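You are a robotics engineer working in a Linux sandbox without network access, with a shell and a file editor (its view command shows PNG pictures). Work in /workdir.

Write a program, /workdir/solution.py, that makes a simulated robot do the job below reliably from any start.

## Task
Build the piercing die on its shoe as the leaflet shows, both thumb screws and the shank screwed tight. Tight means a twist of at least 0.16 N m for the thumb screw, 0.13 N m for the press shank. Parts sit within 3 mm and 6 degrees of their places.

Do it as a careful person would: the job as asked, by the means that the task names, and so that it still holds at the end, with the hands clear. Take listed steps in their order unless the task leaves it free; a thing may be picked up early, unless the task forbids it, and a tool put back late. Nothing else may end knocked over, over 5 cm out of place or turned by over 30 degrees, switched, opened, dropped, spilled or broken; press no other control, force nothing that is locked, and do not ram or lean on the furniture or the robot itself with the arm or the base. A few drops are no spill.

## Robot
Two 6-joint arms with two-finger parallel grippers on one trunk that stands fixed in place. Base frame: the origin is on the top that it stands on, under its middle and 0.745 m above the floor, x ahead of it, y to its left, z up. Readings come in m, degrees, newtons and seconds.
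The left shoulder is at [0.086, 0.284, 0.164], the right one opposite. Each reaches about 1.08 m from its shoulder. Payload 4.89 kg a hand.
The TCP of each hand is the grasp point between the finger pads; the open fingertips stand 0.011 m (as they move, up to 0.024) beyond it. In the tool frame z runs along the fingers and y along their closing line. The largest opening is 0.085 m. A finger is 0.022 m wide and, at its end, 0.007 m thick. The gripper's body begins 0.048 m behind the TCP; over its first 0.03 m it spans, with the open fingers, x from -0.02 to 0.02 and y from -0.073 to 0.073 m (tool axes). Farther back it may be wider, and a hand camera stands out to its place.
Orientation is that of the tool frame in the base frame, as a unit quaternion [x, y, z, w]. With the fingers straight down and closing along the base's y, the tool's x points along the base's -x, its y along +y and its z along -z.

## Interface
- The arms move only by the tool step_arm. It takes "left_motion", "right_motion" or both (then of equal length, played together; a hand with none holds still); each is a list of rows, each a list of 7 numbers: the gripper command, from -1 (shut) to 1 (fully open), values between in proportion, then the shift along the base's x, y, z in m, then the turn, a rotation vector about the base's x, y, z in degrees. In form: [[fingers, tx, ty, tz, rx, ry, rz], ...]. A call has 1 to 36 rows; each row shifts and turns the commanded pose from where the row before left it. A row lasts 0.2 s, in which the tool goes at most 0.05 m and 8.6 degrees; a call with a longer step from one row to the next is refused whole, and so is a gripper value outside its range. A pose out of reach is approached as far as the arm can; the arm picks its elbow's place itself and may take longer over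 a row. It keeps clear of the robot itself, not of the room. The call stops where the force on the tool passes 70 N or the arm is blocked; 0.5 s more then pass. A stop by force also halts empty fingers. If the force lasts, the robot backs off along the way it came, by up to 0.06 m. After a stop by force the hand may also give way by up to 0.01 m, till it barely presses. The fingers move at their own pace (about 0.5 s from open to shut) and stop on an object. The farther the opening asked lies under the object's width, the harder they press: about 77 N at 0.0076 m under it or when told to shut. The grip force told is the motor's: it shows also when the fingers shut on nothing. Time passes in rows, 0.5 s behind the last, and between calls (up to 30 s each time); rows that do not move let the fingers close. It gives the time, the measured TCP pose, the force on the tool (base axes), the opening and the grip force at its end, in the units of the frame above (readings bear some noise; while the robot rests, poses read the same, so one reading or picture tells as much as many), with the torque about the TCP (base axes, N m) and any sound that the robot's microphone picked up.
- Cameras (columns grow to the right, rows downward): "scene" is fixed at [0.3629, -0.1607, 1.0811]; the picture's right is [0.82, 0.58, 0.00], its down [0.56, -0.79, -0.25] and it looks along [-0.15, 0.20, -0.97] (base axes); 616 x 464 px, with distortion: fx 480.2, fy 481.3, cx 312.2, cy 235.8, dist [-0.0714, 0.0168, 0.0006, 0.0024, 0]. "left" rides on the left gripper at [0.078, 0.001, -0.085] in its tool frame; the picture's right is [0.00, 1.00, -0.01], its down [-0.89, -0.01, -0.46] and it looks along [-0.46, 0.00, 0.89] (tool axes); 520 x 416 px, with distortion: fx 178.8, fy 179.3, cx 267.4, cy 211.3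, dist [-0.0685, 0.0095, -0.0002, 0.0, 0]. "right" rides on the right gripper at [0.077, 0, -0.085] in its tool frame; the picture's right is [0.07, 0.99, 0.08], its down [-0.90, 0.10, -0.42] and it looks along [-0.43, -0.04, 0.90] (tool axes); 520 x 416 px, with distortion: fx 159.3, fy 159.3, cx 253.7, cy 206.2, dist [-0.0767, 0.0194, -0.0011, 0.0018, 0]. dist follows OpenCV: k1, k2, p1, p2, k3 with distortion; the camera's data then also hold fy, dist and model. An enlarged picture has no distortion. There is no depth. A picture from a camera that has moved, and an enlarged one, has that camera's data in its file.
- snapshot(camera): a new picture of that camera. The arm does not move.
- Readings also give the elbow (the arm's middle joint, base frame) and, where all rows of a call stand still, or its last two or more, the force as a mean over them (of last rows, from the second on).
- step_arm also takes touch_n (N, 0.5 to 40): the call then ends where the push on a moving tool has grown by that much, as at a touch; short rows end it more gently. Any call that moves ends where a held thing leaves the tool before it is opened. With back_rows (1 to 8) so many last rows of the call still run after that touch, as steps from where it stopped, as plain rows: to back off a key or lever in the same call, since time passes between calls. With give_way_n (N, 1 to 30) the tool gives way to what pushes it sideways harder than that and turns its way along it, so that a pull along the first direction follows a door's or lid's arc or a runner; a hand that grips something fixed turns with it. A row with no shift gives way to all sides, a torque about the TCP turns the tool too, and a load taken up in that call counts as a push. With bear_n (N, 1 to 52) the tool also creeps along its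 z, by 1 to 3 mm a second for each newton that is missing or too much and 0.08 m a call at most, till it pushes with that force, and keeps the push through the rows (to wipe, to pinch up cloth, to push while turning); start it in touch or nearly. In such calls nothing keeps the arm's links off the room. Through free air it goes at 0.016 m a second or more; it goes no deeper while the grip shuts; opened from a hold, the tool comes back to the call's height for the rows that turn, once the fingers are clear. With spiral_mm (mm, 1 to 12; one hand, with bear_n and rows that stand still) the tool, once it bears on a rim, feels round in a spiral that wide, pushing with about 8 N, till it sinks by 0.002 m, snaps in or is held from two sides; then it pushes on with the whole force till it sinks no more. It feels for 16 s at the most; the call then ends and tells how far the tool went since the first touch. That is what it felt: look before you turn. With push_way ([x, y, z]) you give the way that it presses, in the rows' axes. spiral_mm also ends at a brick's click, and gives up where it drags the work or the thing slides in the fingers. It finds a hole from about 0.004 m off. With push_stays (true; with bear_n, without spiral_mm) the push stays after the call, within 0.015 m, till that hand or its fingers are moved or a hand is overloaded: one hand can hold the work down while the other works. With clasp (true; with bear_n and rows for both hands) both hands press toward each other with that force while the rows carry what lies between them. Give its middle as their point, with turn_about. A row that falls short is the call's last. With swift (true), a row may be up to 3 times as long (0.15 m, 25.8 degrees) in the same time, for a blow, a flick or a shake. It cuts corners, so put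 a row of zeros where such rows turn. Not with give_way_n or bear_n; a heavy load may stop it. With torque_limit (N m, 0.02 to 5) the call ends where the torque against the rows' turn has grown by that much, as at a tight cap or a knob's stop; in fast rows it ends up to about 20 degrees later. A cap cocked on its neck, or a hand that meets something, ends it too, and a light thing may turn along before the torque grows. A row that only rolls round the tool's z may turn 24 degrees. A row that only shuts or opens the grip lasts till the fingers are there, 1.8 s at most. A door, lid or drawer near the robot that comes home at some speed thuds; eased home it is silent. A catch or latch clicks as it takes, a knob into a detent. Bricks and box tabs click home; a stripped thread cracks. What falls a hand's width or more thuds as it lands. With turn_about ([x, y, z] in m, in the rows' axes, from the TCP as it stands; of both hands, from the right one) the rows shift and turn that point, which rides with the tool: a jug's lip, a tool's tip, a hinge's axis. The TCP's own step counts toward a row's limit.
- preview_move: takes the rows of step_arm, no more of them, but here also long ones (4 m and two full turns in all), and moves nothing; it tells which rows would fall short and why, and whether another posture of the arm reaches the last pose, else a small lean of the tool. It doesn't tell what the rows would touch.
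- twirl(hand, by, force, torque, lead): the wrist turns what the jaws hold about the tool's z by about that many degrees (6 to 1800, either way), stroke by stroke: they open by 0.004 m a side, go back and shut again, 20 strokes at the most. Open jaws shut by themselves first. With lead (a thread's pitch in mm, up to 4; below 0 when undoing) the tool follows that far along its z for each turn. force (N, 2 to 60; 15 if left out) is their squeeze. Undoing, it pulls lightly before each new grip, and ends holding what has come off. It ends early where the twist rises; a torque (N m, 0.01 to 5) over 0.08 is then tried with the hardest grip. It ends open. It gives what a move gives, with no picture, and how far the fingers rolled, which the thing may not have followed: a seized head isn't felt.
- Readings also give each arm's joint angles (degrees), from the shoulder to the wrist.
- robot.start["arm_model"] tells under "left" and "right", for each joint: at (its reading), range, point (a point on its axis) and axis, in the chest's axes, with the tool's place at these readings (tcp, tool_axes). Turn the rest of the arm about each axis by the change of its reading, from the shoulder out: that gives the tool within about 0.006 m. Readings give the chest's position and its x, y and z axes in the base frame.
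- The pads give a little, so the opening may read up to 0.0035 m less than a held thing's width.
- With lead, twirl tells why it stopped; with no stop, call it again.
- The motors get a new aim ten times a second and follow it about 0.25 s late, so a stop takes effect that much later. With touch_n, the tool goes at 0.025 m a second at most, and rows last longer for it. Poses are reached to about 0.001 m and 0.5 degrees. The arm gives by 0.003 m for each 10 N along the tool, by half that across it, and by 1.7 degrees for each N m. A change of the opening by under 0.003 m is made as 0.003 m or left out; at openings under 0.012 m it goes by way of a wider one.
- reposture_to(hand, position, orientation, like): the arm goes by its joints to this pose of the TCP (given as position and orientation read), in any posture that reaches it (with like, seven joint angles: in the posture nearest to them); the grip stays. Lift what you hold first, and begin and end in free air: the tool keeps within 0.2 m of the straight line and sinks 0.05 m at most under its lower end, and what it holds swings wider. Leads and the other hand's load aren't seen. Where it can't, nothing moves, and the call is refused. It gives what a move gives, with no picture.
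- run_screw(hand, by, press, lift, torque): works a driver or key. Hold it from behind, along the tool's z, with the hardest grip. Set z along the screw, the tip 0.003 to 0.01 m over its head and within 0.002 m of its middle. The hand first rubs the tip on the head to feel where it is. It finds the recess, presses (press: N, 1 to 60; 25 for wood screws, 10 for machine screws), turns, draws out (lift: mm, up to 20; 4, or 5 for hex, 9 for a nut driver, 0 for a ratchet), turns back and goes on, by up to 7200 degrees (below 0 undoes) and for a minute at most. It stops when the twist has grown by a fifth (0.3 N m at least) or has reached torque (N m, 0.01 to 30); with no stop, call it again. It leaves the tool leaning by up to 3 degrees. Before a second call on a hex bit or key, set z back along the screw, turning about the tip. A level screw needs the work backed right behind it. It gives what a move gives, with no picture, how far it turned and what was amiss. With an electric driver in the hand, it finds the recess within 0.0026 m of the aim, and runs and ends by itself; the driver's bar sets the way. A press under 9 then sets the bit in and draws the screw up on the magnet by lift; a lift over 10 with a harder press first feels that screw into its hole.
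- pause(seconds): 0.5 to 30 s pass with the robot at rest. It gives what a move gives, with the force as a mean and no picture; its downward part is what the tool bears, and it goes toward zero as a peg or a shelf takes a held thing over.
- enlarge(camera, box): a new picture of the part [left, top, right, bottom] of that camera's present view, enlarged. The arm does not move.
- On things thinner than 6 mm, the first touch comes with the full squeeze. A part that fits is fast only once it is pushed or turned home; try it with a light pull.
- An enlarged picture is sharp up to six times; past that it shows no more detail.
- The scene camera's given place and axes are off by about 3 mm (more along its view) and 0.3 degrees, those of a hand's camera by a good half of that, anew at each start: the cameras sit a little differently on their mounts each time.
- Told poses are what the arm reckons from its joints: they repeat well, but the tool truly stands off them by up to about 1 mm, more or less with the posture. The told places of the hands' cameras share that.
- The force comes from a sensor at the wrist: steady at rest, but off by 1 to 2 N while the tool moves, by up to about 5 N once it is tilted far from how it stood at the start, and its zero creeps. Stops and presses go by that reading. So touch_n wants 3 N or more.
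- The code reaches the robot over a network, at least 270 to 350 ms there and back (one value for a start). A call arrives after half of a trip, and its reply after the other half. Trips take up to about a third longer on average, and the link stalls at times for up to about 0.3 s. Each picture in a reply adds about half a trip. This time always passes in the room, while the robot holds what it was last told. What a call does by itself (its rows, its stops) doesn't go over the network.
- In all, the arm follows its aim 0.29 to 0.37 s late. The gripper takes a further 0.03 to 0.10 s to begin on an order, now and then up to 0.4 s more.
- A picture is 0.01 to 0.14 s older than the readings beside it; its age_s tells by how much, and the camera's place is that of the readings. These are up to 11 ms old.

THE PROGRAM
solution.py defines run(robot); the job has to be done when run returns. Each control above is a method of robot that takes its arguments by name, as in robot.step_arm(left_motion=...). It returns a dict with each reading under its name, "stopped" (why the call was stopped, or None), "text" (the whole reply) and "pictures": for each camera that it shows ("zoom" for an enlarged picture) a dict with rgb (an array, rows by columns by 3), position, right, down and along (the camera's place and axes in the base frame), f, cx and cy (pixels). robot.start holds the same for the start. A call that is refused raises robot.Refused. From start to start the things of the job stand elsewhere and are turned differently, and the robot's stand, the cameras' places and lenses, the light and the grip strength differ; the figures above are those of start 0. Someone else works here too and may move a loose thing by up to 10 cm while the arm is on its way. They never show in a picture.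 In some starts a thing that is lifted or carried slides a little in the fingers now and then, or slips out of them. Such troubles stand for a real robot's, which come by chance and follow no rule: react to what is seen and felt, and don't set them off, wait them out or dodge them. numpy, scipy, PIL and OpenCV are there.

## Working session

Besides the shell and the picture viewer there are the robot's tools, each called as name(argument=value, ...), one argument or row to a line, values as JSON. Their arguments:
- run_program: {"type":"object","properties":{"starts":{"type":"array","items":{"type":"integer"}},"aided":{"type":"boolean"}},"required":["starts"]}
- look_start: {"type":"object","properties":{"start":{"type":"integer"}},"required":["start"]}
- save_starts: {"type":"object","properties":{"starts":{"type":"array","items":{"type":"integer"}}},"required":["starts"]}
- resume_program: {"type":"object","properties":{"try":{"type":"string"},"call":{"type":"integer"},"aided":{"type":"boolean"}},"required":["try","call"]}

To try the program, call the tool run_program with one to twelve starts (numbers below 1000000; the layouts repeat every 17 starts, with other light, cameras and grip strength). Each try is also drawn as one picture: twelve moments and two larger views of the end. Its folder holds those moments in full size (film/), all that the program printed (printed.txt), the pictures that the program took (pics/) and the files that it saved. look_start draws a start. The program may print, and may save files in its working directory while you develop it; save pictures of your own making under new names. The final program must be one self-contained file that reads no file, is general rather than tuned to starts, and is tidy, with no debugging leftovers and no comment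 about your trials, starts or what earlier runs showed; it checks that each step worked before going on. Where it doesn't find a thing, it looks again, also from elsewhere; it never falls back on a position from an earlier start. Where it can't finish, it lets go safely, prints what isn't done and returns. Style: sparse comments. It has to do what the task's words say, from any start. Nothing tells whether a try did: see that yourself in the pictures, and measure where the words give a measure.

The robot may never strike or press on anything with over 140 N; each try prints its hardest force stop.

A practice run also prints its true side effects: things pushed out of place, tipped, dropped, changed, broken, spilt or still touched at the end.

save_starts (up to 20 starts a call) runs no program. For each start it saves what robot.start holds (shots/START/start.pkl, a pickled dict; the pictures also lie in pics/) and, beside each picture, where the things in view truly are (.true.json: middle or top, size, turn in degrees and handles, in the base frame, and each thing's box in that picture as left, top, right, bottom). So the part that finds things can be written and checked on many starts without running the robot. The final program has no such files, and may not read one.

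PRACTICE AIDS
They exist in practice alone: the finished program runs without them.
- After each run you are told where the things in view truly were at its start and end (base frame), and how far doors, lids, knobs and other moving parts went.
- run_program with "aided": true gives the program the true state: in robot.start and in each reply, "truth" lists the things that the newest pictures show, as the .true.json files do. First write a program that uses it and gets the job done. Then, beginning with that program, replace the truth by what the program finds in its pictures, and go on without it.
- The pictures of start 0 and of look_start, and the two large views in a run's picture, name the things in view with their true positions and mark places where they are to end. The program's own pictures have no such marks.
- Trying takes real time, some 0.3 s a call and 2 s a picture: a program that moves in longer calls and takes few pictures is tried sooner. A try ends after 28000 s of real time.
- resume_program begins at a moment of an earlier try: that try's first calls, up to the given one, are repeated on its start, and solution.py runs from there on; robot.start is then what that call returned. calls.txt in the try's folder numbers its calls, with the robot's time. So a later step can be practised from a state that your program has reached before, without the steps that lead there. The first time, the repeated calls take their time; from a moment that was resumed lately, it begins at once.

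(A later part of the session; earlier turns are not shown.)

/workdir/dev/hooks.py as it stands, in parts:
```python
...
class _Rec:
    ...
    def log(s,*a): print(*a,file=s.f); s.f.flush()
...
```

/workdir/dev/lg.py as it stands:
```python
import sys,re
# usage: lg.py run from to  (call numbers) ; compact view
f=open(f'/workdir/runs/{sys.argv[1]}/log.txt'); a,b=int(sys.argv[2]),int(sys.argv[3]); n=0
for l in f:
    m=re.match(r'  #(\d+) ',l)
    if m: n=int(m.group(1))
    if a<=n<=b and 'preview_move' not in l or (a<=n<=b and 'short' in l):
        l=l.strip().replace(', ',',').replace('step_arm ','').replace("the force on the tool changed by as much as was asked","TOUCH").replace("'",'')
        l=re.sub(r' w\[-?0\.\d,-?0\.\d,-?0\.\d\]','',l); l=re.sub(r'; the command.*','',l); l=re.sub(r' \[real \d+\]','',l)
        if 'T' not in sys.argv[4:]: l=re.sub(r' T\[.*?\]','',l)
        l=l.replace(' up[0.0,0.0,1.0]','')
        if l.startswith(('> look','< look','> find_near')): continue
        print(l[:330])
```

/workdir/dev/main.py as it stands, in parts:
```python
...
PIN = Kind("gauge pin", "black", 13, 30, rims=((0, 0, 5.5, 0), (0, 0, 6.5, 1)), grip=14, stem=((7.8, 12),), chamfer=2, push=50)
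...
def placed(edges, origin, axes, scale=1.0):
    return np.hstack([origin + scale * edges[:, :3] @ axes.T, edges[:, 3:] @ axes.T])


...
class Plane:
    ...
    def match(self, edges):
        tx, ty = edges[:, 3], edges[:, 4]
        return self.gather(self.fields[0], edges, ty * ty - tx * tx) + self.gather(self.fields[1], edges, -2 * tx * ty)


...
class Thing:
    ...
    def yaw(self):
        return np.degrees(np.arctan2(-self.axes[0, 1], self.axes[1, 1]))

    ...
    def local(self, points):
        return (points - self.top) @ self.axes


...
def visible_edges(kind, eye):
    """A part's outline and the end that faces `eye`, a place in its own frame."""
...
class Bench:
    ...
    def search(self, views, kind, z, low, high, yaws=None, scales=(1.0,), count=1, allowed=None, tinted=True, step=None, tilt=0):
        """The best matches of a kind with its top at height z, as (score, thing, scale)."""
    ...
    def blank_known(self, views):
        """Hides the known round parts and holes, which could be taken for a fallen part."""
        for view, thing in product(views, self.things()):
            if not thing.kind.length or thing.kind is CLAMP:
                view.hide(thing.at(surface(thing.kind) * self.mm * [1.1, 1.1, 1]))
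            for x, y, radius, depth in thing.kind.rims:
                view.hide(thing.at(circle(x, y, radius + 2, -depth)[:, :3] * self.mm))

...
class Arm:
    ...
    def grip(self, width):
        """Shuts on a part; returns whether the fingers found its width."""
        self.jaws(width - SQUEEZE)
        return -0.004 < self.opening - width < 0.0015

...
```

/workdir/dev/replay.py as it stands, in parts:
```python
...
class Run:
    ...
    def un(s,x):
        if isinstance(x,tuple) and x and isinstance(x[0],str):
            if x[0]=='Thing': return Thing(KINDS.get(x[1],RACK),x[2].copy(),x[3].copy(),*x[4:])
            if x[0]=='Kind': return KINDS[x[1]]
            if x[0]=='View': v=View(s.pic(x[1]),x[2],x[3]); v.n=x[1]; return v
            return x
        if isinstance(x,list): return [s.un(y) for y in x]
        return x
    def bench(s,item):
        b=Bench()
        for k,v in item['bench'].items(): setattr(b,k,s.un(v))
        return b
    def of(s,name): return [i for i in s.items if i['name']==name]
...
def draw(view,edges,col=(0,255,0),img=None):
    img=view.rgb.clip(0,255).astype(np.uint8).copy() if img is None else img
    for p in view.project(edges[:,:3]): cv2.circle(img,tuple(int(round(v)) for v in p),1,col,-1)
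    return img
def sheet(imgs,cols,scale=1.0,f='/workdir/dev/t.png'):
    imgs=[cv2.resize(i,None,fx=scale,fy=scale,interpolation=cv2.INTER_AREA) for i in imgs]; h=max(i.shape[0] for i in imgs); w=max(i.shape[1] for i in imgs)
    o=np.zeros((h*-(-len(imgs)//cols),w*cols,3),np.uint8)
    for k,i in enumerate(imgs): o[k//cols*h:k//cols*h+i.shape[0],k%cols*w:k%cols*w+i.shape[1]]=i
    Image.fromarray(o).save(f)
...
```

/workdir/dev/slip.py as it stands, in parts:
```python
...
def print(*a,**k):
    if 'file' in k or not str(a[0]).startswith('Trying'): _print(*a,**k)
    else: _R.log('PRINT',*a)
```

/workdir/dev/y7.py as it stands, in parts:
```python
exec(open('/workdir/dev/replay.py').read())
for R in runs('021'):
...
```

run_program(
  starts=[151,152,153,154,155,156],
  aided=true,
)

```text
start 151: the program ran to its end; ended at 343 s after 166 calls; force stops 0; side effects: ds button0 on the floor; picture: runs/022_start151/film.png
truly, at the start (base frame, m): guide pillar middle [0.229, -0.289, 0.059], turned 120.0 degrees; die button middle [0.176, 0.299, 0.011], turned 69.0 degrees; spacer ring middle [0.273, -0.048, 0.008], turned 46.0 degrees; die spring middle [0.059, 0.211, 0.018], turned 91.0 degrees; piercing punch middle [0.253, 0.268, 0.036], turned 48.0 degrees; guide pillar middle [0.235, -0.229, 0.059], turned 121.0 degrees; die button middle [0.225, -0.017, 0.011], turned 96.0 degrees; spacer ring middle [0.341, -0.005, 0.008], turned 66.0 degrees; die spring middle [0.257, 0.069, 0.018], turned 125.0 degrees; piercing punch middle [0.302, 0.273, 0.036], turned -99.0 degrees; gauge pin middle [0.241, -0.17, 0.02], turned -6.0 degrees; gauge pin middle [0.285, -0.235, 0.02], turned -137.0 degrees; gauge pin middle [0.291, -0.175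, 0.02], turned -76.0 degrees; stripper plate middle [-0.01, -0.214, 0.022], turned -117.0 degrees; punch plate middle [0.078, -0.211, 0.023], turned 68.0 degrees; top plate middle [-0.001, 0.222, 0.006], turned 86.0 degrees
truly, at the end (base frame, m): guide pillar middle [0.229, -0.289, 0.059], turned 120.0 degrees; spacer ring middle [0.273, -0.048, 0.008], turned 46.0 degrees; die spring middle [0.059, 0.211, 0.018], turned 91.0 degrees; piercing punch middle [0.253, 0.268, 0.036], turned 48.0 degrees; guide pillar middle [0.235, -0.229, 0.059], turned 121.0 degrees; die button middle [0.158, -0.01, 0.031], turned 40.0 degrees; spacer ring middle [0.341, -0.005, 0.008], turned 66.0 degrees; die spring middle [0.257, 0.069, 0.018], turned 125.0 degrees; piercing punch middle [0.302, 0.273, 0.036], turned -99.0 degrees; gauge pin middle [0.241, -0.17, 0.02], turned -6.0 degrees; gauge pin middle [0.285, -0.235, 0.02], turned -137.0 degrees; gauge pin middle [0.291, -0.175, 0.02], turned -76.0 degrees; stripper plate middle [-0.01, -0.214, 0.022], turned -117.0 degrees; punch plate middle [0.078, -0.211, 0.023], turned 68.0 degrees; top plate middle [-0.001, 0.222, 0.006], turned 86.0 degrees; thumb screw middle [0.246, 0.328, 0.025], turned 32.0 degrees
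Stopped: no hand can get at the die button.
Not done: 1 x die button, 3 x gauge pin, 2 x guide pillar, 2 x spacer ring, 1 x stripper plate, 2 x die spring, 1 x punch plate, 2 x piercing punch, 1 x top plate, 2 x thumb screw, 1 x press shank.

start 152: the program ran to its end; ended at 1916 s after 820 calls; force stops 0; side effects: none; picture: runs/022_start152/film.png
truly, at the start (base frame, m): guide pillar middle [0.191, -0.269, 0.056], turned -128.0 degrees; die button middle [0.252, 0.053, 0.009], turned 69.0 degrees; spacer ring middle [0.277, -0.014, 0.006], turned 111.0 degrees; die spring middle [0.118, 0.177, 0.016], turned 70.0 degrees; piercing punch middle [0.281, 0.178, 0.034], turned 106.0 degrees; guide pillar middle [0.175, -0.212, 0.056], turned 143.0 degrees; die button middle [0.113, 0.25, 0.009], turned 69.0 degrees; spacer ring middle [0.313, 0.083, 0.006], turned 57.0 degrees; die spring middle [0.317, -0.103, 0.016], turned 49.0 degrees; piercing punch middle [0.329, 0.189, 0.034], turned -132.0 degrees; gauge pin middle [0.159, -0.154, 0.018], turned -52.0 degrees; gauge pin middle [0.223, -0.198, 0.018], turned -83.0 degrees; gauge pin middle [0.207, -0.141, 0.018], turned 74.0 degrees; stripper plate middle [0.023, -0.205, 0.023], turned -114.0 degrees; punch plate middle [-0.026, -0.157, 0.024], turned -121.0 degrees; top plate middle [0.039, 0.183, 0.004], turned 55.0 degrees
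truly, at the end (base frame, m): 
Stopped: the top plate does not go into its place.
Not done: 1 x top plate, 2 x thumb screw, 1 x press shank.

start 153: the program ran to its end; ended at 769 s after 385 calls; force stops 0; side effects: none; picture: runs/022_start153/film.png
truly, at the start (base frame, m): guide pillar middle [0.225, -0.335, 0.052], turned 137.0 degrees; die button middle [0.204, -0.139, 0.006], turned 107.0 degrees; spacer ring middle [0.274, 0.027, 0.004], turned 89.0 degrees; die spring middle [0.266, -0.054, 0.013], turned 86.0 degrees; piercing punch middle [0.235, 0.193, 0.03], turned 38.0 degrees; guide pillar middle [0.231, -0.278, 0.052], turned -24.0 degrees; die button middle [0.086, 0.227, 0.006], turned 70.0 degrees; spacer ring middle [0.317, 0.09, 0.004], turned 50.0 degrees; piercing punch middle [0.28, 0.177, 0.03], turned 177.0 degrees; gauge pin middle [0.237, -0.221, 0.015], turned -24.0 degrees; gauge pin middle [0.278, -0.283, 0.015], turned 180.0 degrees; gauge pin middle [0.284, -0.226, 0.015], turned 7.0 degrees; stripper plate middle [0.08, -0.141, 0.02], turned -51.0 degrees; punch plate middle [-0.025, -0.177, 0.021], turned -80.0 degrees; top plate middle [0.024, 0.179, 0.002], turned 120.0 degrees; thumb screw middle [0.254, 0.247, 0.019], turned 142.0 degrees
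truly, at the end (base frame, m): guide pillar middle [0.157, 0.072, 0.052], turned 152.0 degrees; die button middle [0.156, -0.017, 0.025], turned 109.0 degrees; spacer ring middle [0.157, 0.072, 0.034], turned 63.0 degrees; die spring middle [0.266, -0.054, 0.013], turned 86.0 degrees; piercing punch middle [0.235, 0.193, 0.03], turned 38.0 degrees; guide pillar middle [0.155, -0.058, 0.052], turned -21.0 degrees; die button middle [0.157, 0.031, 0.025], turned 32.0 degrees; spacer ring middle [0.155, -0.058, 0.034], turned 70.0 degrees; die spring middle [0.014, 0.281, 0.013], turned 112.0 degrees; piercing punch middle [0.28, 0.177, 0.03], turned 177.0 degrees; gauge pin middle [0.193, 0.047, 0.027], turned 116.0 degrees; gauge pin middle [0.192, -0.035, 0.027], turned -94.0 degrees; gauge pin middle [0.12, 0.008, 0.028], turned -125.0 degrees; stripper plate middle [0.111, -0.028, 0.031], turned 30.0 degrees; punch plate middle [-0.026, -0.178, 0.021], turned -80.0 degrees; top plate middle [0.024, 0.179, 0.002], turned 120.0 degrees
Stopped: no hand can get at the stripper plate.
Not done: 1 x stripper plate, 2 x die spring, 1 x punch plate, 2 x piercing punch, 1 x top plate, 2 x thumb screw, 1 x press shank.

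start 154: the program ran to its end; ended at 540 s after 244 calls; force stops 0; side effects: none; picture: runs/022_start154/film.png
truly, at the start (base frame, m): guide pillar middle [0.215, -0.344, 0.049], turned -63.0 degrees; die button middle [0.036, 0.235, 0.004], turned 114.0 degrees; spacer ring middle [0.222, -0.085, 0.002], turned 64.0 degrees; die spring middle [0.131, 0.155, 0.011], turned 82.0 degrees; piercing punch middle [0.226, 0.27, 0.028], turned -33.0 degrees; guide pillar middle [0.222, -0.289, 0.049], turned 126.0 degrees; die button middle [0.308, -0.069, 0.004], turned 113.0 degrees; spacer ring middle [0.245, 0.078, 0.002], turned 63.0 degrees; die spring middle [0.188, -0.129, 0.011], turned 70.0 degrees; piercing punch middle [0.267, 0.247, 0.028], turned -133.0 degrees; gauge pin middle [0.229, -0.233, 0.013], turned 48.0 degrees; gauge pin middle [0.268, -0.294, 0.013], turned -29.0 degrees; gauge pin middle [0.275, -0.239, 0.013], turned 153.0 degrees; stripper plate middle [0.096, -0.179, 0.016], turned -121.0 degrees; punch plate middle [-0.007, -0.158, 0.017], turned 87.0 degrees; top plate middle [0.047, 0.122, 0.0], turned 77.0 degrees
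truly, at the end (base frame, m): guide pillar middle [0.215, -0.344, 0.049], turned -63.0 degrees; die button middle [0.136, 0.016, 0.029], turned 128.0 degrees; spacer ring middle [0.222, -0.085, 0.002], turned 64.0 degrees; die spring middle [0.131, 0.155, 0.011], turned 82.0 degrees; piercing punch middle [0.226, 0.27, 0.028], turned -33.0 degrees; guide pillar middle [0.222, -0.289, 0.049], turned 126.0 degrees; die button middle [0.135, -0.03, 0.023], turned 109.0 degrees; spacer ring middle [0.245, 0.078, 0.002], turned 63.0 degrees; die spring middle [0.188, -0.129, 0.011], turned 70.0 degrees; piercing punch middle [0.267, 0.247, 0.028], turned -133.0 degrees; gauge pin middle [0.229, -0.233, 0.013], turned 48.0 degrees; gauge pin middle [0.268, -0.294, 0.013], turned -29.0 degrees; gauge pin middle [0.275, -0.239, 0.013], turned 153.0 degrees; stripper plate middle [0.096, -0.179, 0.016], turned -121.0 degrees; punch plate middle [-0.007, -0.158, 0.017], turned 87.0 degrees; top plate middle [0.047, 0.122, 0.0], turned 77.0 degrees
Stopped: no hand can get at the die button.
Not done: 1 x die button, 3 x gauge pin, 2 x guide pillar, 2 x spacer ring, 1 x stripper plate, 2 x die spring, 1 x punch plate, 2 x piercing punch, 1 x top plate, 2 x thumb screw, 1 x press shank.

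start 155: the program ran to its end; ended at 971 s after 473 calls; force stops 0; side effects: none; picture: runs/022_start155/film.png
truly, at the start (base frame, m): guide pillar middle [0.268, -0.283, 0.051], turned -175.0 degrees; die button middle [0.155, 0.147, 0.005], turned 68.0 degrees; spacer ring middle [0.236, -0.144, 0.002], turned 150.0 degrees; die spring middle [0.352, 0.01, 0.012], turned 99.0 degrees; piercing punch middle [0.226, 0.201, 0.029], turned -163.0 degrees; guide pillar middle [0.277, -0.226, 0.051], turned -28.0 degrees; die button middle [0.277, 0.103, 0.005], turned 92.0 degrees; spacer ring middle [0.323, 0.089, 0.002], turned 104.0 degrees; die spring middle [0.077, 0.163, 0.012], turned 139.0 degrees; piercing punch middle [0.274, 0.196, 0.029], turned 13.0 degrees; gauge pin middle [0.285, -0.17, 0.014], turned -160.0 degrees; gauge pin middle [0.324, -0.233, 0.014], turned 66.0 degrees; gauge pin middle [0.332, -0.177, 0.014], turned 160.0 degrees; stripper plate middle [0.05, -0.205, 0.018], turned -76.0 degrees; punch plate middle [0.124, -0.176, 0.019], turned -70.0 degrees; top plate middle [-0.027, 0.155, 0.001], turned 131.0 degrees
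truly, at the end (base frame, m): guide pillar middle [0.162, 0.061, 0.051], turned -165.0 degrees; die button middle [0.17, -0.026, 0.024], turned 71.0 degrees; spacer ring middle [0.237, -0.195, 0.006], turned -139.0 degrees; die spring middle [0.352, 0.01, 0.012], turned 99.0 degrees; piercing punch middle [0.226, 0.201, 0.029], turned -163.0 degrees; guide pillar middle [0.174, -0.067, 0.051], turned -30.0 degrees; die button middle [0.166, 0.021, 0.024], turned 105.0 degrees; spacer ring middle [0.174, -0.067, 0.033], turned 40.0 degrees; die spring middle [0.077, 0.163, 0.012], turned 139.0 degrees; piercing punch middle [0.274, 0.196, 0.029], turned 13.0 degrees; gauge pin middle [0.132, -0.006, 0.026], turned 125.0 degrees; gauge pin middle [0.208, -0.04, 0.026], turned -51.0 degrees; gauge pin middle [0.2, 0.042, 0.026], turned -118.0 degrees; stripper plate middle [0.05, -0.205, 0.018], turned -76.0 degrees; punch plate middle [0.124, -0.176, 0.019], turned -70.0 degrees; top plate middle [-0.027, 0.155, 0.001], turned 131.0 degrees
Stopped: no hand can get at the spacer ring.
Not done: 1 x spacer ring, 1 x stripper plate, 2 x die spring, 1 x punch plate, 2 x piercing punch, 1 x top plate, 2 x thumb screw, 1 x press shank.

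start 156: the program ran to its end; ended at 1001 s after 496 calls; force stops 1, the hardest at 70 N; side effects: none; picture: runs/022_start156/film.png
truly, at the start (base frame, m): guide pillar middle [0.277, -0.294, 0.05], turned 135.0 degrees; die button middle [0.242, -0.104, 0.006], turned 132.0 degrees; spacer ring middle [0.317, -0.106, 0.003], turned 81.0 degrees; die spring middle [0.118, 0.239, 0.012], turned 95.0 degrees; piercing punch middle [0.212, 0.209, 0.029], turned 103.0 degrees; guide pillar middle [0.262, -0.24, 0.05], turned -79.0 degrees; die button middle [0.216, 0.131, 0.006], turned 103.0 degrees; spacer ring middle [0.306, 0.096, 0.003], turned 100.0 degrees; piercing punch middle [0.259, 0.206, 0.029], turned -140.0 degrees; gauge pin middle [0.247, -0.187, 0.014], turned 120.0 degrees; gauge pin middle [0.307, -0.227, 0.014], turned -69.0 degrees; gauge pin middle [0.292, -0.174, 0.014], turned 176.0 degrees; stripper plate middle [0.1, -0.221, 0.017], turned -66.0 degrees; punch plate middle [0.035, -0.237, 0.018], turned 112.0 degrees; top plate middle [0.042, 0.178, 0.001], turned 91.0 degrees; thumb screw middle [0.215, 0.265, 0.019], turned 160.0 degrees
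truly, at the end (base frame, m): guide pillar middle [0.144, 0.07, 0.05], turned 143.0 degrees; die spring middle [0.148, -0.056, 0.066], turned 56.0 degrees; piercing punch middle [0.146, -0.017, 0.074], turned 62.0 degrees; guide pillar middle [0.148, -0.057, 0.05], turned -80.0 degrees; die spring middle [0.144, 0.069, 0.066], turned 42.0 degrees; piercing punch middle [0.278, 0.17, 0.0], turned 109.0 degrees; gauge pin middle [0.18, 0.048, 0.026], turned -166.0 degrees; gauge pin middle [0.183, -0.032, 0.026], turned -22.0 degrees; gauge pin middle [0.111, 0.005, 0.026], turned 58.0 degrees; stripper plate middle [0.146, 0.006, 0.045], turned -88.0 degrees; punch plate middle [0.146, 0.007, 0.089], turned 92.0 degrees; top plate middle [0.042, 0.178, 0.001], turned 91.0 degrees; thumb screw middle [0.215, 0.265, 0.019], turned 160.0 degrees; thumb screw middle [0.262, 0.262, 0.019], turned 76.0 degrees; press shank middle [0.241, 0.319, 0.031], turned -122.0 degrees
Stopped: no hand can get at the piercing punch.
Not done: 1 x piercing punch, 1 x top plate, 2 x thumb screw, 1 x press shank.
```

```bash
cd /workdir && cat > dev/rec.py <<'E'
import sys,re,glob
# recovery summary
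for d in [d for p in sys.argv[1:] for d in sorted(glob.glob('/workdir/runs/%s*'%p))]:
    print('==',d[-12:]); n=0; on=False; o=''
    for l in open(d+'/log.txt'):
        m=re.match(r'  #(\d+) ',l)
        if m: n=int(m[1]); continue
        if l.startswith('DROP') or (l.startswith('! ') and 'slipped' in l and not on): on=True; o+='#%d %s:'%(n,l.strip()[5:].replace('TROUBLE','').replace('out of the fingers',''))
        elif l.startswith('! fit_part') and len(l.split())>4 and 'slipped' not in l: on=True; o+=' #%d !%s'%(n,l[19:45].strip())
        elif not on: 
            if l.startswith('END'): print(l.strip())
            if l.startswith('< close_on False') or l.startswith('< find_again None'): print('#%d'%n,l.strip())
            continue
        elif l.startswith(('> look_for','> look_in_seat','> search_again','> set_down')): o+=' '+l.split()[1]
        elif l.startswith('< pin_down'):
            m=re.search(r'\[(.*?)\] yaw(\S+) up\[(.*?)\] (F\S+)>',l); o+=' PIN'+('None' if not m else '(%s z%s %s)'%(','.join('%.0f'%v for v in eval(m[1])),eval(m[3])[2],m[4]))
        elif l.startswith('< find_again None'): o+=' notseen'
        elif l.startswith('> close_on'): o+=' #%d grip(p%s)'%(n,re.search(r'(\S+) *\] \[real',l)[1])
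        elif l.startswith('< close_on False'): o+='FAIL'
        elif l.startswith('< insert'): print(o,'#%d left'%n,l.split()[-1]); o=''; on=False
        elif l.startswith('END'): print(o,l.strip())
E
python3 dev/rec.py 022
```

```text
== 022_start151
#96 die button: look_for PIN(39,-143,25 z0.09 F0.54) #139 grip(p0.) #150 left 0.00981
 #157 !no hand can get at the die #159 !no hand can get at the die #160 !no hand can get at the die #161 !no hand can get at the die END real 293 sim 343
== 022_start152
#174 gauge pin: look_for PIN(202,-103,23 z0.01 F0.69) #197 grip(p40.) #214 left 0.007582
#258 guide pillar: look_for PIN(168,-68,41 z0.17 F0.72) #280 grip(p45.) set_down PIN(319,-209,5 z0.0 F0.64) #302 grip(p45.) #320 left -0.0004549
#330 spacer ring: look_for notseen #350 grip(p0.) #362 left 0.004987
#438 die spring: look_for #451 grip(p0.) #467 left -0.000106
#476 punch plate: look_for notseen look_for PIN(197,-160,24 z1.0 F0.91) #521 grip(p0.) #538 left 0.002737
#611 top plate: look_for #628 grip(p0.) #675 !the top plate does not go #685 left 0.001474
 #743 !the top plate does not go #751 left 0.001352
 #807 !the top plate does not go #814 left 0.001586
END real 3782 sim 1916
== 022_start153
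#121 die button: look_for PIN(106,106,16 z0.55 F0.76) #143 grip(p45.) set_down PIN(314,-130,5 z0.01 F0.93) #175 grip(p45.) #188 left 0.01052
#336 k  the stripper plate slipped : look_for #350 grip(p0.)#358 stripper plate: look_for PIN(111,-28,34 z0.96 F0.82) #378 !no hand can get at the str #380 !no hand can get at the str END real 668 sim 769
== 022_start154
#115 die button: look_for PIN(49,213,4 z0.02 F0.90) #137 grip(p45.) #156 left 0.006681
 #168 !the die button does not si notseen look_for PIN(158,17,46 z1.0 F0.85) #197 grip(p0.) look_for PIN(147,18,28 z-0.42 F0.45) PIN(129,-142,19 z0.04 F0.45) #238 !no hand can get at the die END real 482 sim 540
== 022_start155
#86 < find_again None
#98 die button: look_for PIN(166,1,48 z1.0 F0.86) #120 grip(p0.) #136 left 0.00961
#199 gauge pin: look_for PIN(246,-44,1 z-0.04 F0.54) #222 grip(p0.) set_down PIN(316,-62,1 z-0.04 F0.62) #246 grip(p45.) #254 !the left arm did not arriv set_down PIN(317,-81,1 z-0.06 F0.66) #274 grip(p45.) #297 left 0.005045
#311 gauge pin: look_for PIN(223,-99,1 z0.01 F0.55) #334 grip(p0.) set_down PIN(295,-82,1 z-0.01 F0.63) #356 grip(p45.) #369 left 0.005366
#436 spacer ring: look_for PIN(243,-203,6 z-0.01 F0.61) PIN(89,-104,23 z-0.08 F0.73) #465 !no hand can get at the spa #467 !no hand can get at the spa #468 !no hand can get at the spa END real 846 sim 970
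== 022_start156
#123 die button: look_for #136 grip(p0.) #152 left 0.008386
#203 gauge pin: look_for PIN(286,-199,42 z1.0 F0.74) #226 grip(p0.) #243 left -1.841e-05
#411 piercing punch: look_for PINNone PINNone PIN(161,30,94 z0.03 F0.40) #454 grip(p0.) #470 left 0.003915
 #478 !no hand can get at the pie #482 !no hand can get at the pie #486 !no hand can get at the pie #490 !no hand can get at the pie END real 907 sim 1001
```

```bash
cd /workdir
cat > dev/pd.py <<'E'
exec(open('/workdir/dev/replay.py').read())
# pd.py run:call ...  shows the last pin_down before that call
imgs=[]
for a in sys.argv[1:]:
    r,c=a.split(':'); R=Run(r.replace('_','_start')); it=[i for i in R.of('pin_down') if i['call']<=int(c)][-1]; b=R.bench(it); C,g=R.un(it['args']); f=R.un(it['result']) or g
    b.blank_known(C)
    for v in (C*3)[:3]:
        im=(v.rgb*1.3*(0.6+0.4*v.free[...,None])).clip(0,255).astype(np.uint8)
        draw(v,placed(visible_edges(f.kind,f.local(v.place)/b.mm),f.top,f.axes,b.mm),img=im)
        cv2.putText(im,'%s %d'%(r,it['call']),(5,30),0,1,(255,255,0),2); imgs.append(im)
sheet(imgs,3,0.62)
E
python3 dev/pd.py 022_151:139 022_153:378 022_155:452 022_155:465 022_156:454; python3 dev/lg.py 022_start154 137 170 | cut -c1-200
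```

```text
#137 enlarge  {camera: right,box: [167,189,323,314]} ->  PIC27
> find_again PIC27 <die button [49.3,213.3,3.7] yaw140.1 up[-0.77,0.64,0.02] F0.90>
< find_again <die button [49.6,213.1,3.7] yaw139.5 up[-0.76,0.65,0.02] F0.90>
> close_on right <die button [49.6,213.1,3.7] yaw139.5 up[-0.76,0.65,0.02] F0.90> [  0.0469   0.2153   0.0189 139.5198  45.    ]
#138 r n2 g28.4 d[0.2,-0.5,-17.8]  -> t302 p[47.5,215.7,38.0] y139 lean[31.1,-26.4] F[2.0,-0.2,1.6] o28.8/0
#139 r n2 g28.4 d[-0.6,-0.4,0.1]  -> t304 p[46.9,214.5,38.2] y140 lean[30.8,-26.3] F[1.8,-0.2,1.1] o28.8/0
#140 r n2 g28.4 d[0.0,0.6,-0.1]  -> t305 p[46.1,215.2,38.2] y140 lean[30.8,-26.3] F[1.9,-0.2,1.4] o28.8/0
#141 r n2 g28.4 d[0.6,0.1,-0.1]  -> t306 p[47.2,215.3,38.1] y140 lean[30.8,-26.3] F[1.5,0.0,0.9] o28.8/0
#142 r n7 g28.4 d[0.0,0.0,-19.2] {touch_n: 6} -> t309 p[47.3,215.7,19.1] y140 lean[30.7,-26.4] F[2.1,-0.2,1.4] o28.8/0
#143 r n2 g11.4 d[0.0,0.0,0.0]  -> t311 p[47.3,215.7,19.2] y140 lean[30.9,-26.3] F[2.2,-0.3,1.5] o20.0/78
TRUTH die button [0.058,0.206,0.003] yaw 50.0 tilt 90 [-0.011,0.018]
< close_on True
#144 r n6 g11.4 d[0.0,0.0,35.0]  -> t313 p[47.4,215.6,53.9] y140 lean[30.8,-26.3] F[1.7,-0.5,0.1] o20.0/78
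TRUTH die button [0.058,0.206,0.038] yaw 50.0 tilt 90 [0.024,0.052]
< pick right
> insert right seat(die button 25.1 0) <die button [139.2,17.2,34.3] yaw84.4>
#146 r n15 g11.4 d[107.1,-197.8,34.2] w[28.5,81.9,42.3]  -> t318 p[154.0,18.0,87.5] y-178 lean[-39.8,-1.8] F[-0.5,0.6,-0.6] o20.0/78
TRUTH die button [0.138,0.017,0.072] yaw 144.0 tilt 1 [0.061,0.084]
#147 enlarge  {camera: right,box: [193,193,297,276]} ->  PIC28
> find_held PIC28 tool <die button [-8.5,0.0,13.3] yaw-0.0 up[-0.69,-0.0,-0.72]> 0.15
< find_held <die button [-15.4,0.0,24.3] yaw-0.0 up[-0.55,0.0,-0.84]>
SLID <die button [-8.5,0.0,13.3] yaw-0.0 up[-0.69,-0.0,-0.72]> -> <die button [-15.4,0.0,24.3] yaw-0.0 up[-0.55,0.0,-0.84]>
#148 r n3 g11.4 d[11.3,0.2,-23.2] w[0.8,-10.9,-0.0]  -> t320 p[166.5,17.8,64.6] y-178 lean[-31.4,-0.9] F[-0.8,0.1,-0.8] o20.0/78
TRUTH die button [0.153,0.017,0.047] yaw 143.0 tilt 12 [0.033,0.06]
#149 r n2 g11.4 d[-0.8,0.1,-0.2]  -> t322 p[165.2,18.6,64.4] y-178 lean[-31.4,-0.9] F[-1.0,0.2,-0.8] o20.0/78
TRUTH die button [0.152,0.018,0.047] yaw 143.0 tilt 12 [0.033,0.06]
#150 r n2 g11.4 d[0.1,-0.4,-0.1]  -> t323 p[164.9,17.8,64.3] y-178 lean[-31.4,-0.9] F[-0.6,0.0,-0.7] o20.0/78
TRUTH die button [0.152,0.017,0.046] yaw 143.0 tilt 12 [0.033,0.06]
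#151 r n2 g11.4 d[0.4,0.1,0.0]  -> t324 p[164.9,17.8,64.3] y-178 lean[-31.4,-0.9] F[-0.8,-0.2,-1.0] o20.0/78
#152 r n2 g11.4 d[0.4,0.1,0.0]  -> t326 p[166.1,18.0,64.3] y-178 lean[-31.4,-0.9] F[-0.7,0.4,-0.7] o20.0/77
TRUTH die button [0.153,0.017,0.046] yaw 143.0 tilt 12 [0.032,0.06]
#153 r n2 g11.4 d[-0.5,-0.0,0.0]  -> t327 p[166.1,18.0,64.3] y-178 lean[-31.4,-0.9] F[-0.8,0.3,-0.5] o20.0/78
#154 r n8 g11.4 d[0.0,0.0,-14.7] {touch_n: 7} -> t330 p[165.3,18.2,52.9] y-178 lean[-31.4,-0.9] F[-0.3,0.5,0.1] o20.0/78 stopped in row 8 (right hand): TOUCH
TRUTH die button [0.152,0.017,0.035] yaw 143.0 tilt 12 [0.021,0.049]
#155 r n2 g28.4 d[0.0,0.0,0.0]  -> t332 p[165.3,18.2,52.9] y-178 lean[-31.4,-0.9] F[-0.4,0.1,-0.1] o28.8/0
TRUTH die button [0.155,0.018,0.034] yaw 143.0 tilt 0 [0.023,0.045]
#156 r n4 g28.4 d[0.0,0.0,37.8]  -> t333 p[165.0,18.0,90.7] y-178 lean[-31.3,-0.9] F[-0.3,0.1,-1.2] o28.8/0
< insert 0.006681
> touch_top right <die button [139.2,17.2,34.3] yaw84.4> 52
#158 r n18 g0.0 d[-25.8,-0.8,-2.6] w[-23.8,-12.1,-129.8]  -> t338 p[139.5,16.8,87.0] y52 lean[-0.3,0.0] F[0.6,-0.2,-0.1] o0.0/63
#159 r n2 g0.0 d[-0.3,0.4,-6.9]  -> t340 p[140.1,17.3,80.5] y52 lean[-0.3,0.0] F[0.1,0.4,0.2] o0.0/62
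#160 r n2 g0.0 d[-0.6,-0.1,-0.3]  -> t341 p[138.9,17.6,80.4] y52 lean[-0.3,0.0] F[0.2,-0.2,0.4] o0.0/62
#161 r n2 g0.0 d[0.3,-0.3,-0.2]  -> t342 p[139.2,17.5,79.3] y52 lean[-0.3,0.0] F[0.2,0.1,0.1] o0.0/63
#162 r n19 g0.0 d[0.0,0.0,-28.0] {touch_n: 5} -> t346 p[139.0,17.7,69.1] y52 lean[-0.3,0.0] F[0.0,-0.2,0.7] o0.0/63 stopped in row 10 (right hand): TOUCH
#163 r n12 g0.0 d[-0.0,-0.0,0.0] {bear_n: 52,push_way: [0,0,-1]} -> t349 p[139.5,18.9,66.9] y52 lean[1.0,0.8] F[-7.8,-6.9,53.4] o0.0/62
TRUTH die button [0.156,0.019,0.034] yaw 143.0 tilt 2 [0.023,0.046]
#164 r n12 g0.0 d[-1.2,-1.0,0.0] {bear_n: 52,push_way: [0,0,-1]} -> t352 p[139.1,19.1,66.7] y52 lean[1.3,0.9] F[-4.1,-5.2,51.6] o0.0/62
TRUTH die button [0.156,0.019,0.034] yaw 143.0 tilt 3 [0.023,0.046]
#165 r n12 g0.0 d[-0.6,-0.8,0.0] {bear_n: 52,push_way: [0,0,-1]} -> t356 p[138.6,19.3,66.9] y52 lean[1.4,1.1] F[-3.8,-4.1,53.8] o0.0/62
TRUTH die button [0.156,0.02,0.034] yaw 143.0 tilt 4 [0.022,0.046]
#166 r n12 g0.0 d[-0.6,-0.6,0.0] {bear_n: 52,push_way: [0,0,-1]} -> t359 p[138.5,19.1,66.9] y52 lean[1.3,1.4] F[-3.9,-0.9,52.8] o0.0/62
#167 r n2 g0.0 d[0.0,0.0,21.2]  -> t360 p[137.1,15.2,68.3] y52 lean[0.3,0.2] F[0.1,2.0,3.1] o0.0/62
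TRUTH die button [0.156,0.016,0.035] yaw 143.0 tilt 10 [0.022,0.049]
#168 r n2 g0.0 d[0.0,0.0,19.8]  -> t362 p[136.8,14.5,87.0] y52 lean[0.1,0.1] F[0.2,0.4,-0.7] o0.0/62
TRUTH die button [0.158,0.017,0.034] yaw 143.0 tilt 0 [0.023,0.045]
< touch_top 0.008775
! fit_part TROUBLE the die button does not sit in its place
> clear_up
#169 r n2 g8.0 d[0.0,0.0,0.0]  -> t363 p[136.9,14.6,87.0] y52 lean[0.1,0.1] F[0.3,0.2,-0.4] o8.0/0
#170 r n10 g8.0 d[0.0,0.0,113.0]  -> t366 p[136.9,14.3,200.3] y52 lean[0.1,0.1] F[0.4,-0.4,-0.5] o8.0/0
PRINT Trying again: the die button does not sit in its place.
> fit_part seat(die button 25.1 0)
> pick die button
> hover_over [<die button [139.2,17.2,43.1] yaw84.4>]
```

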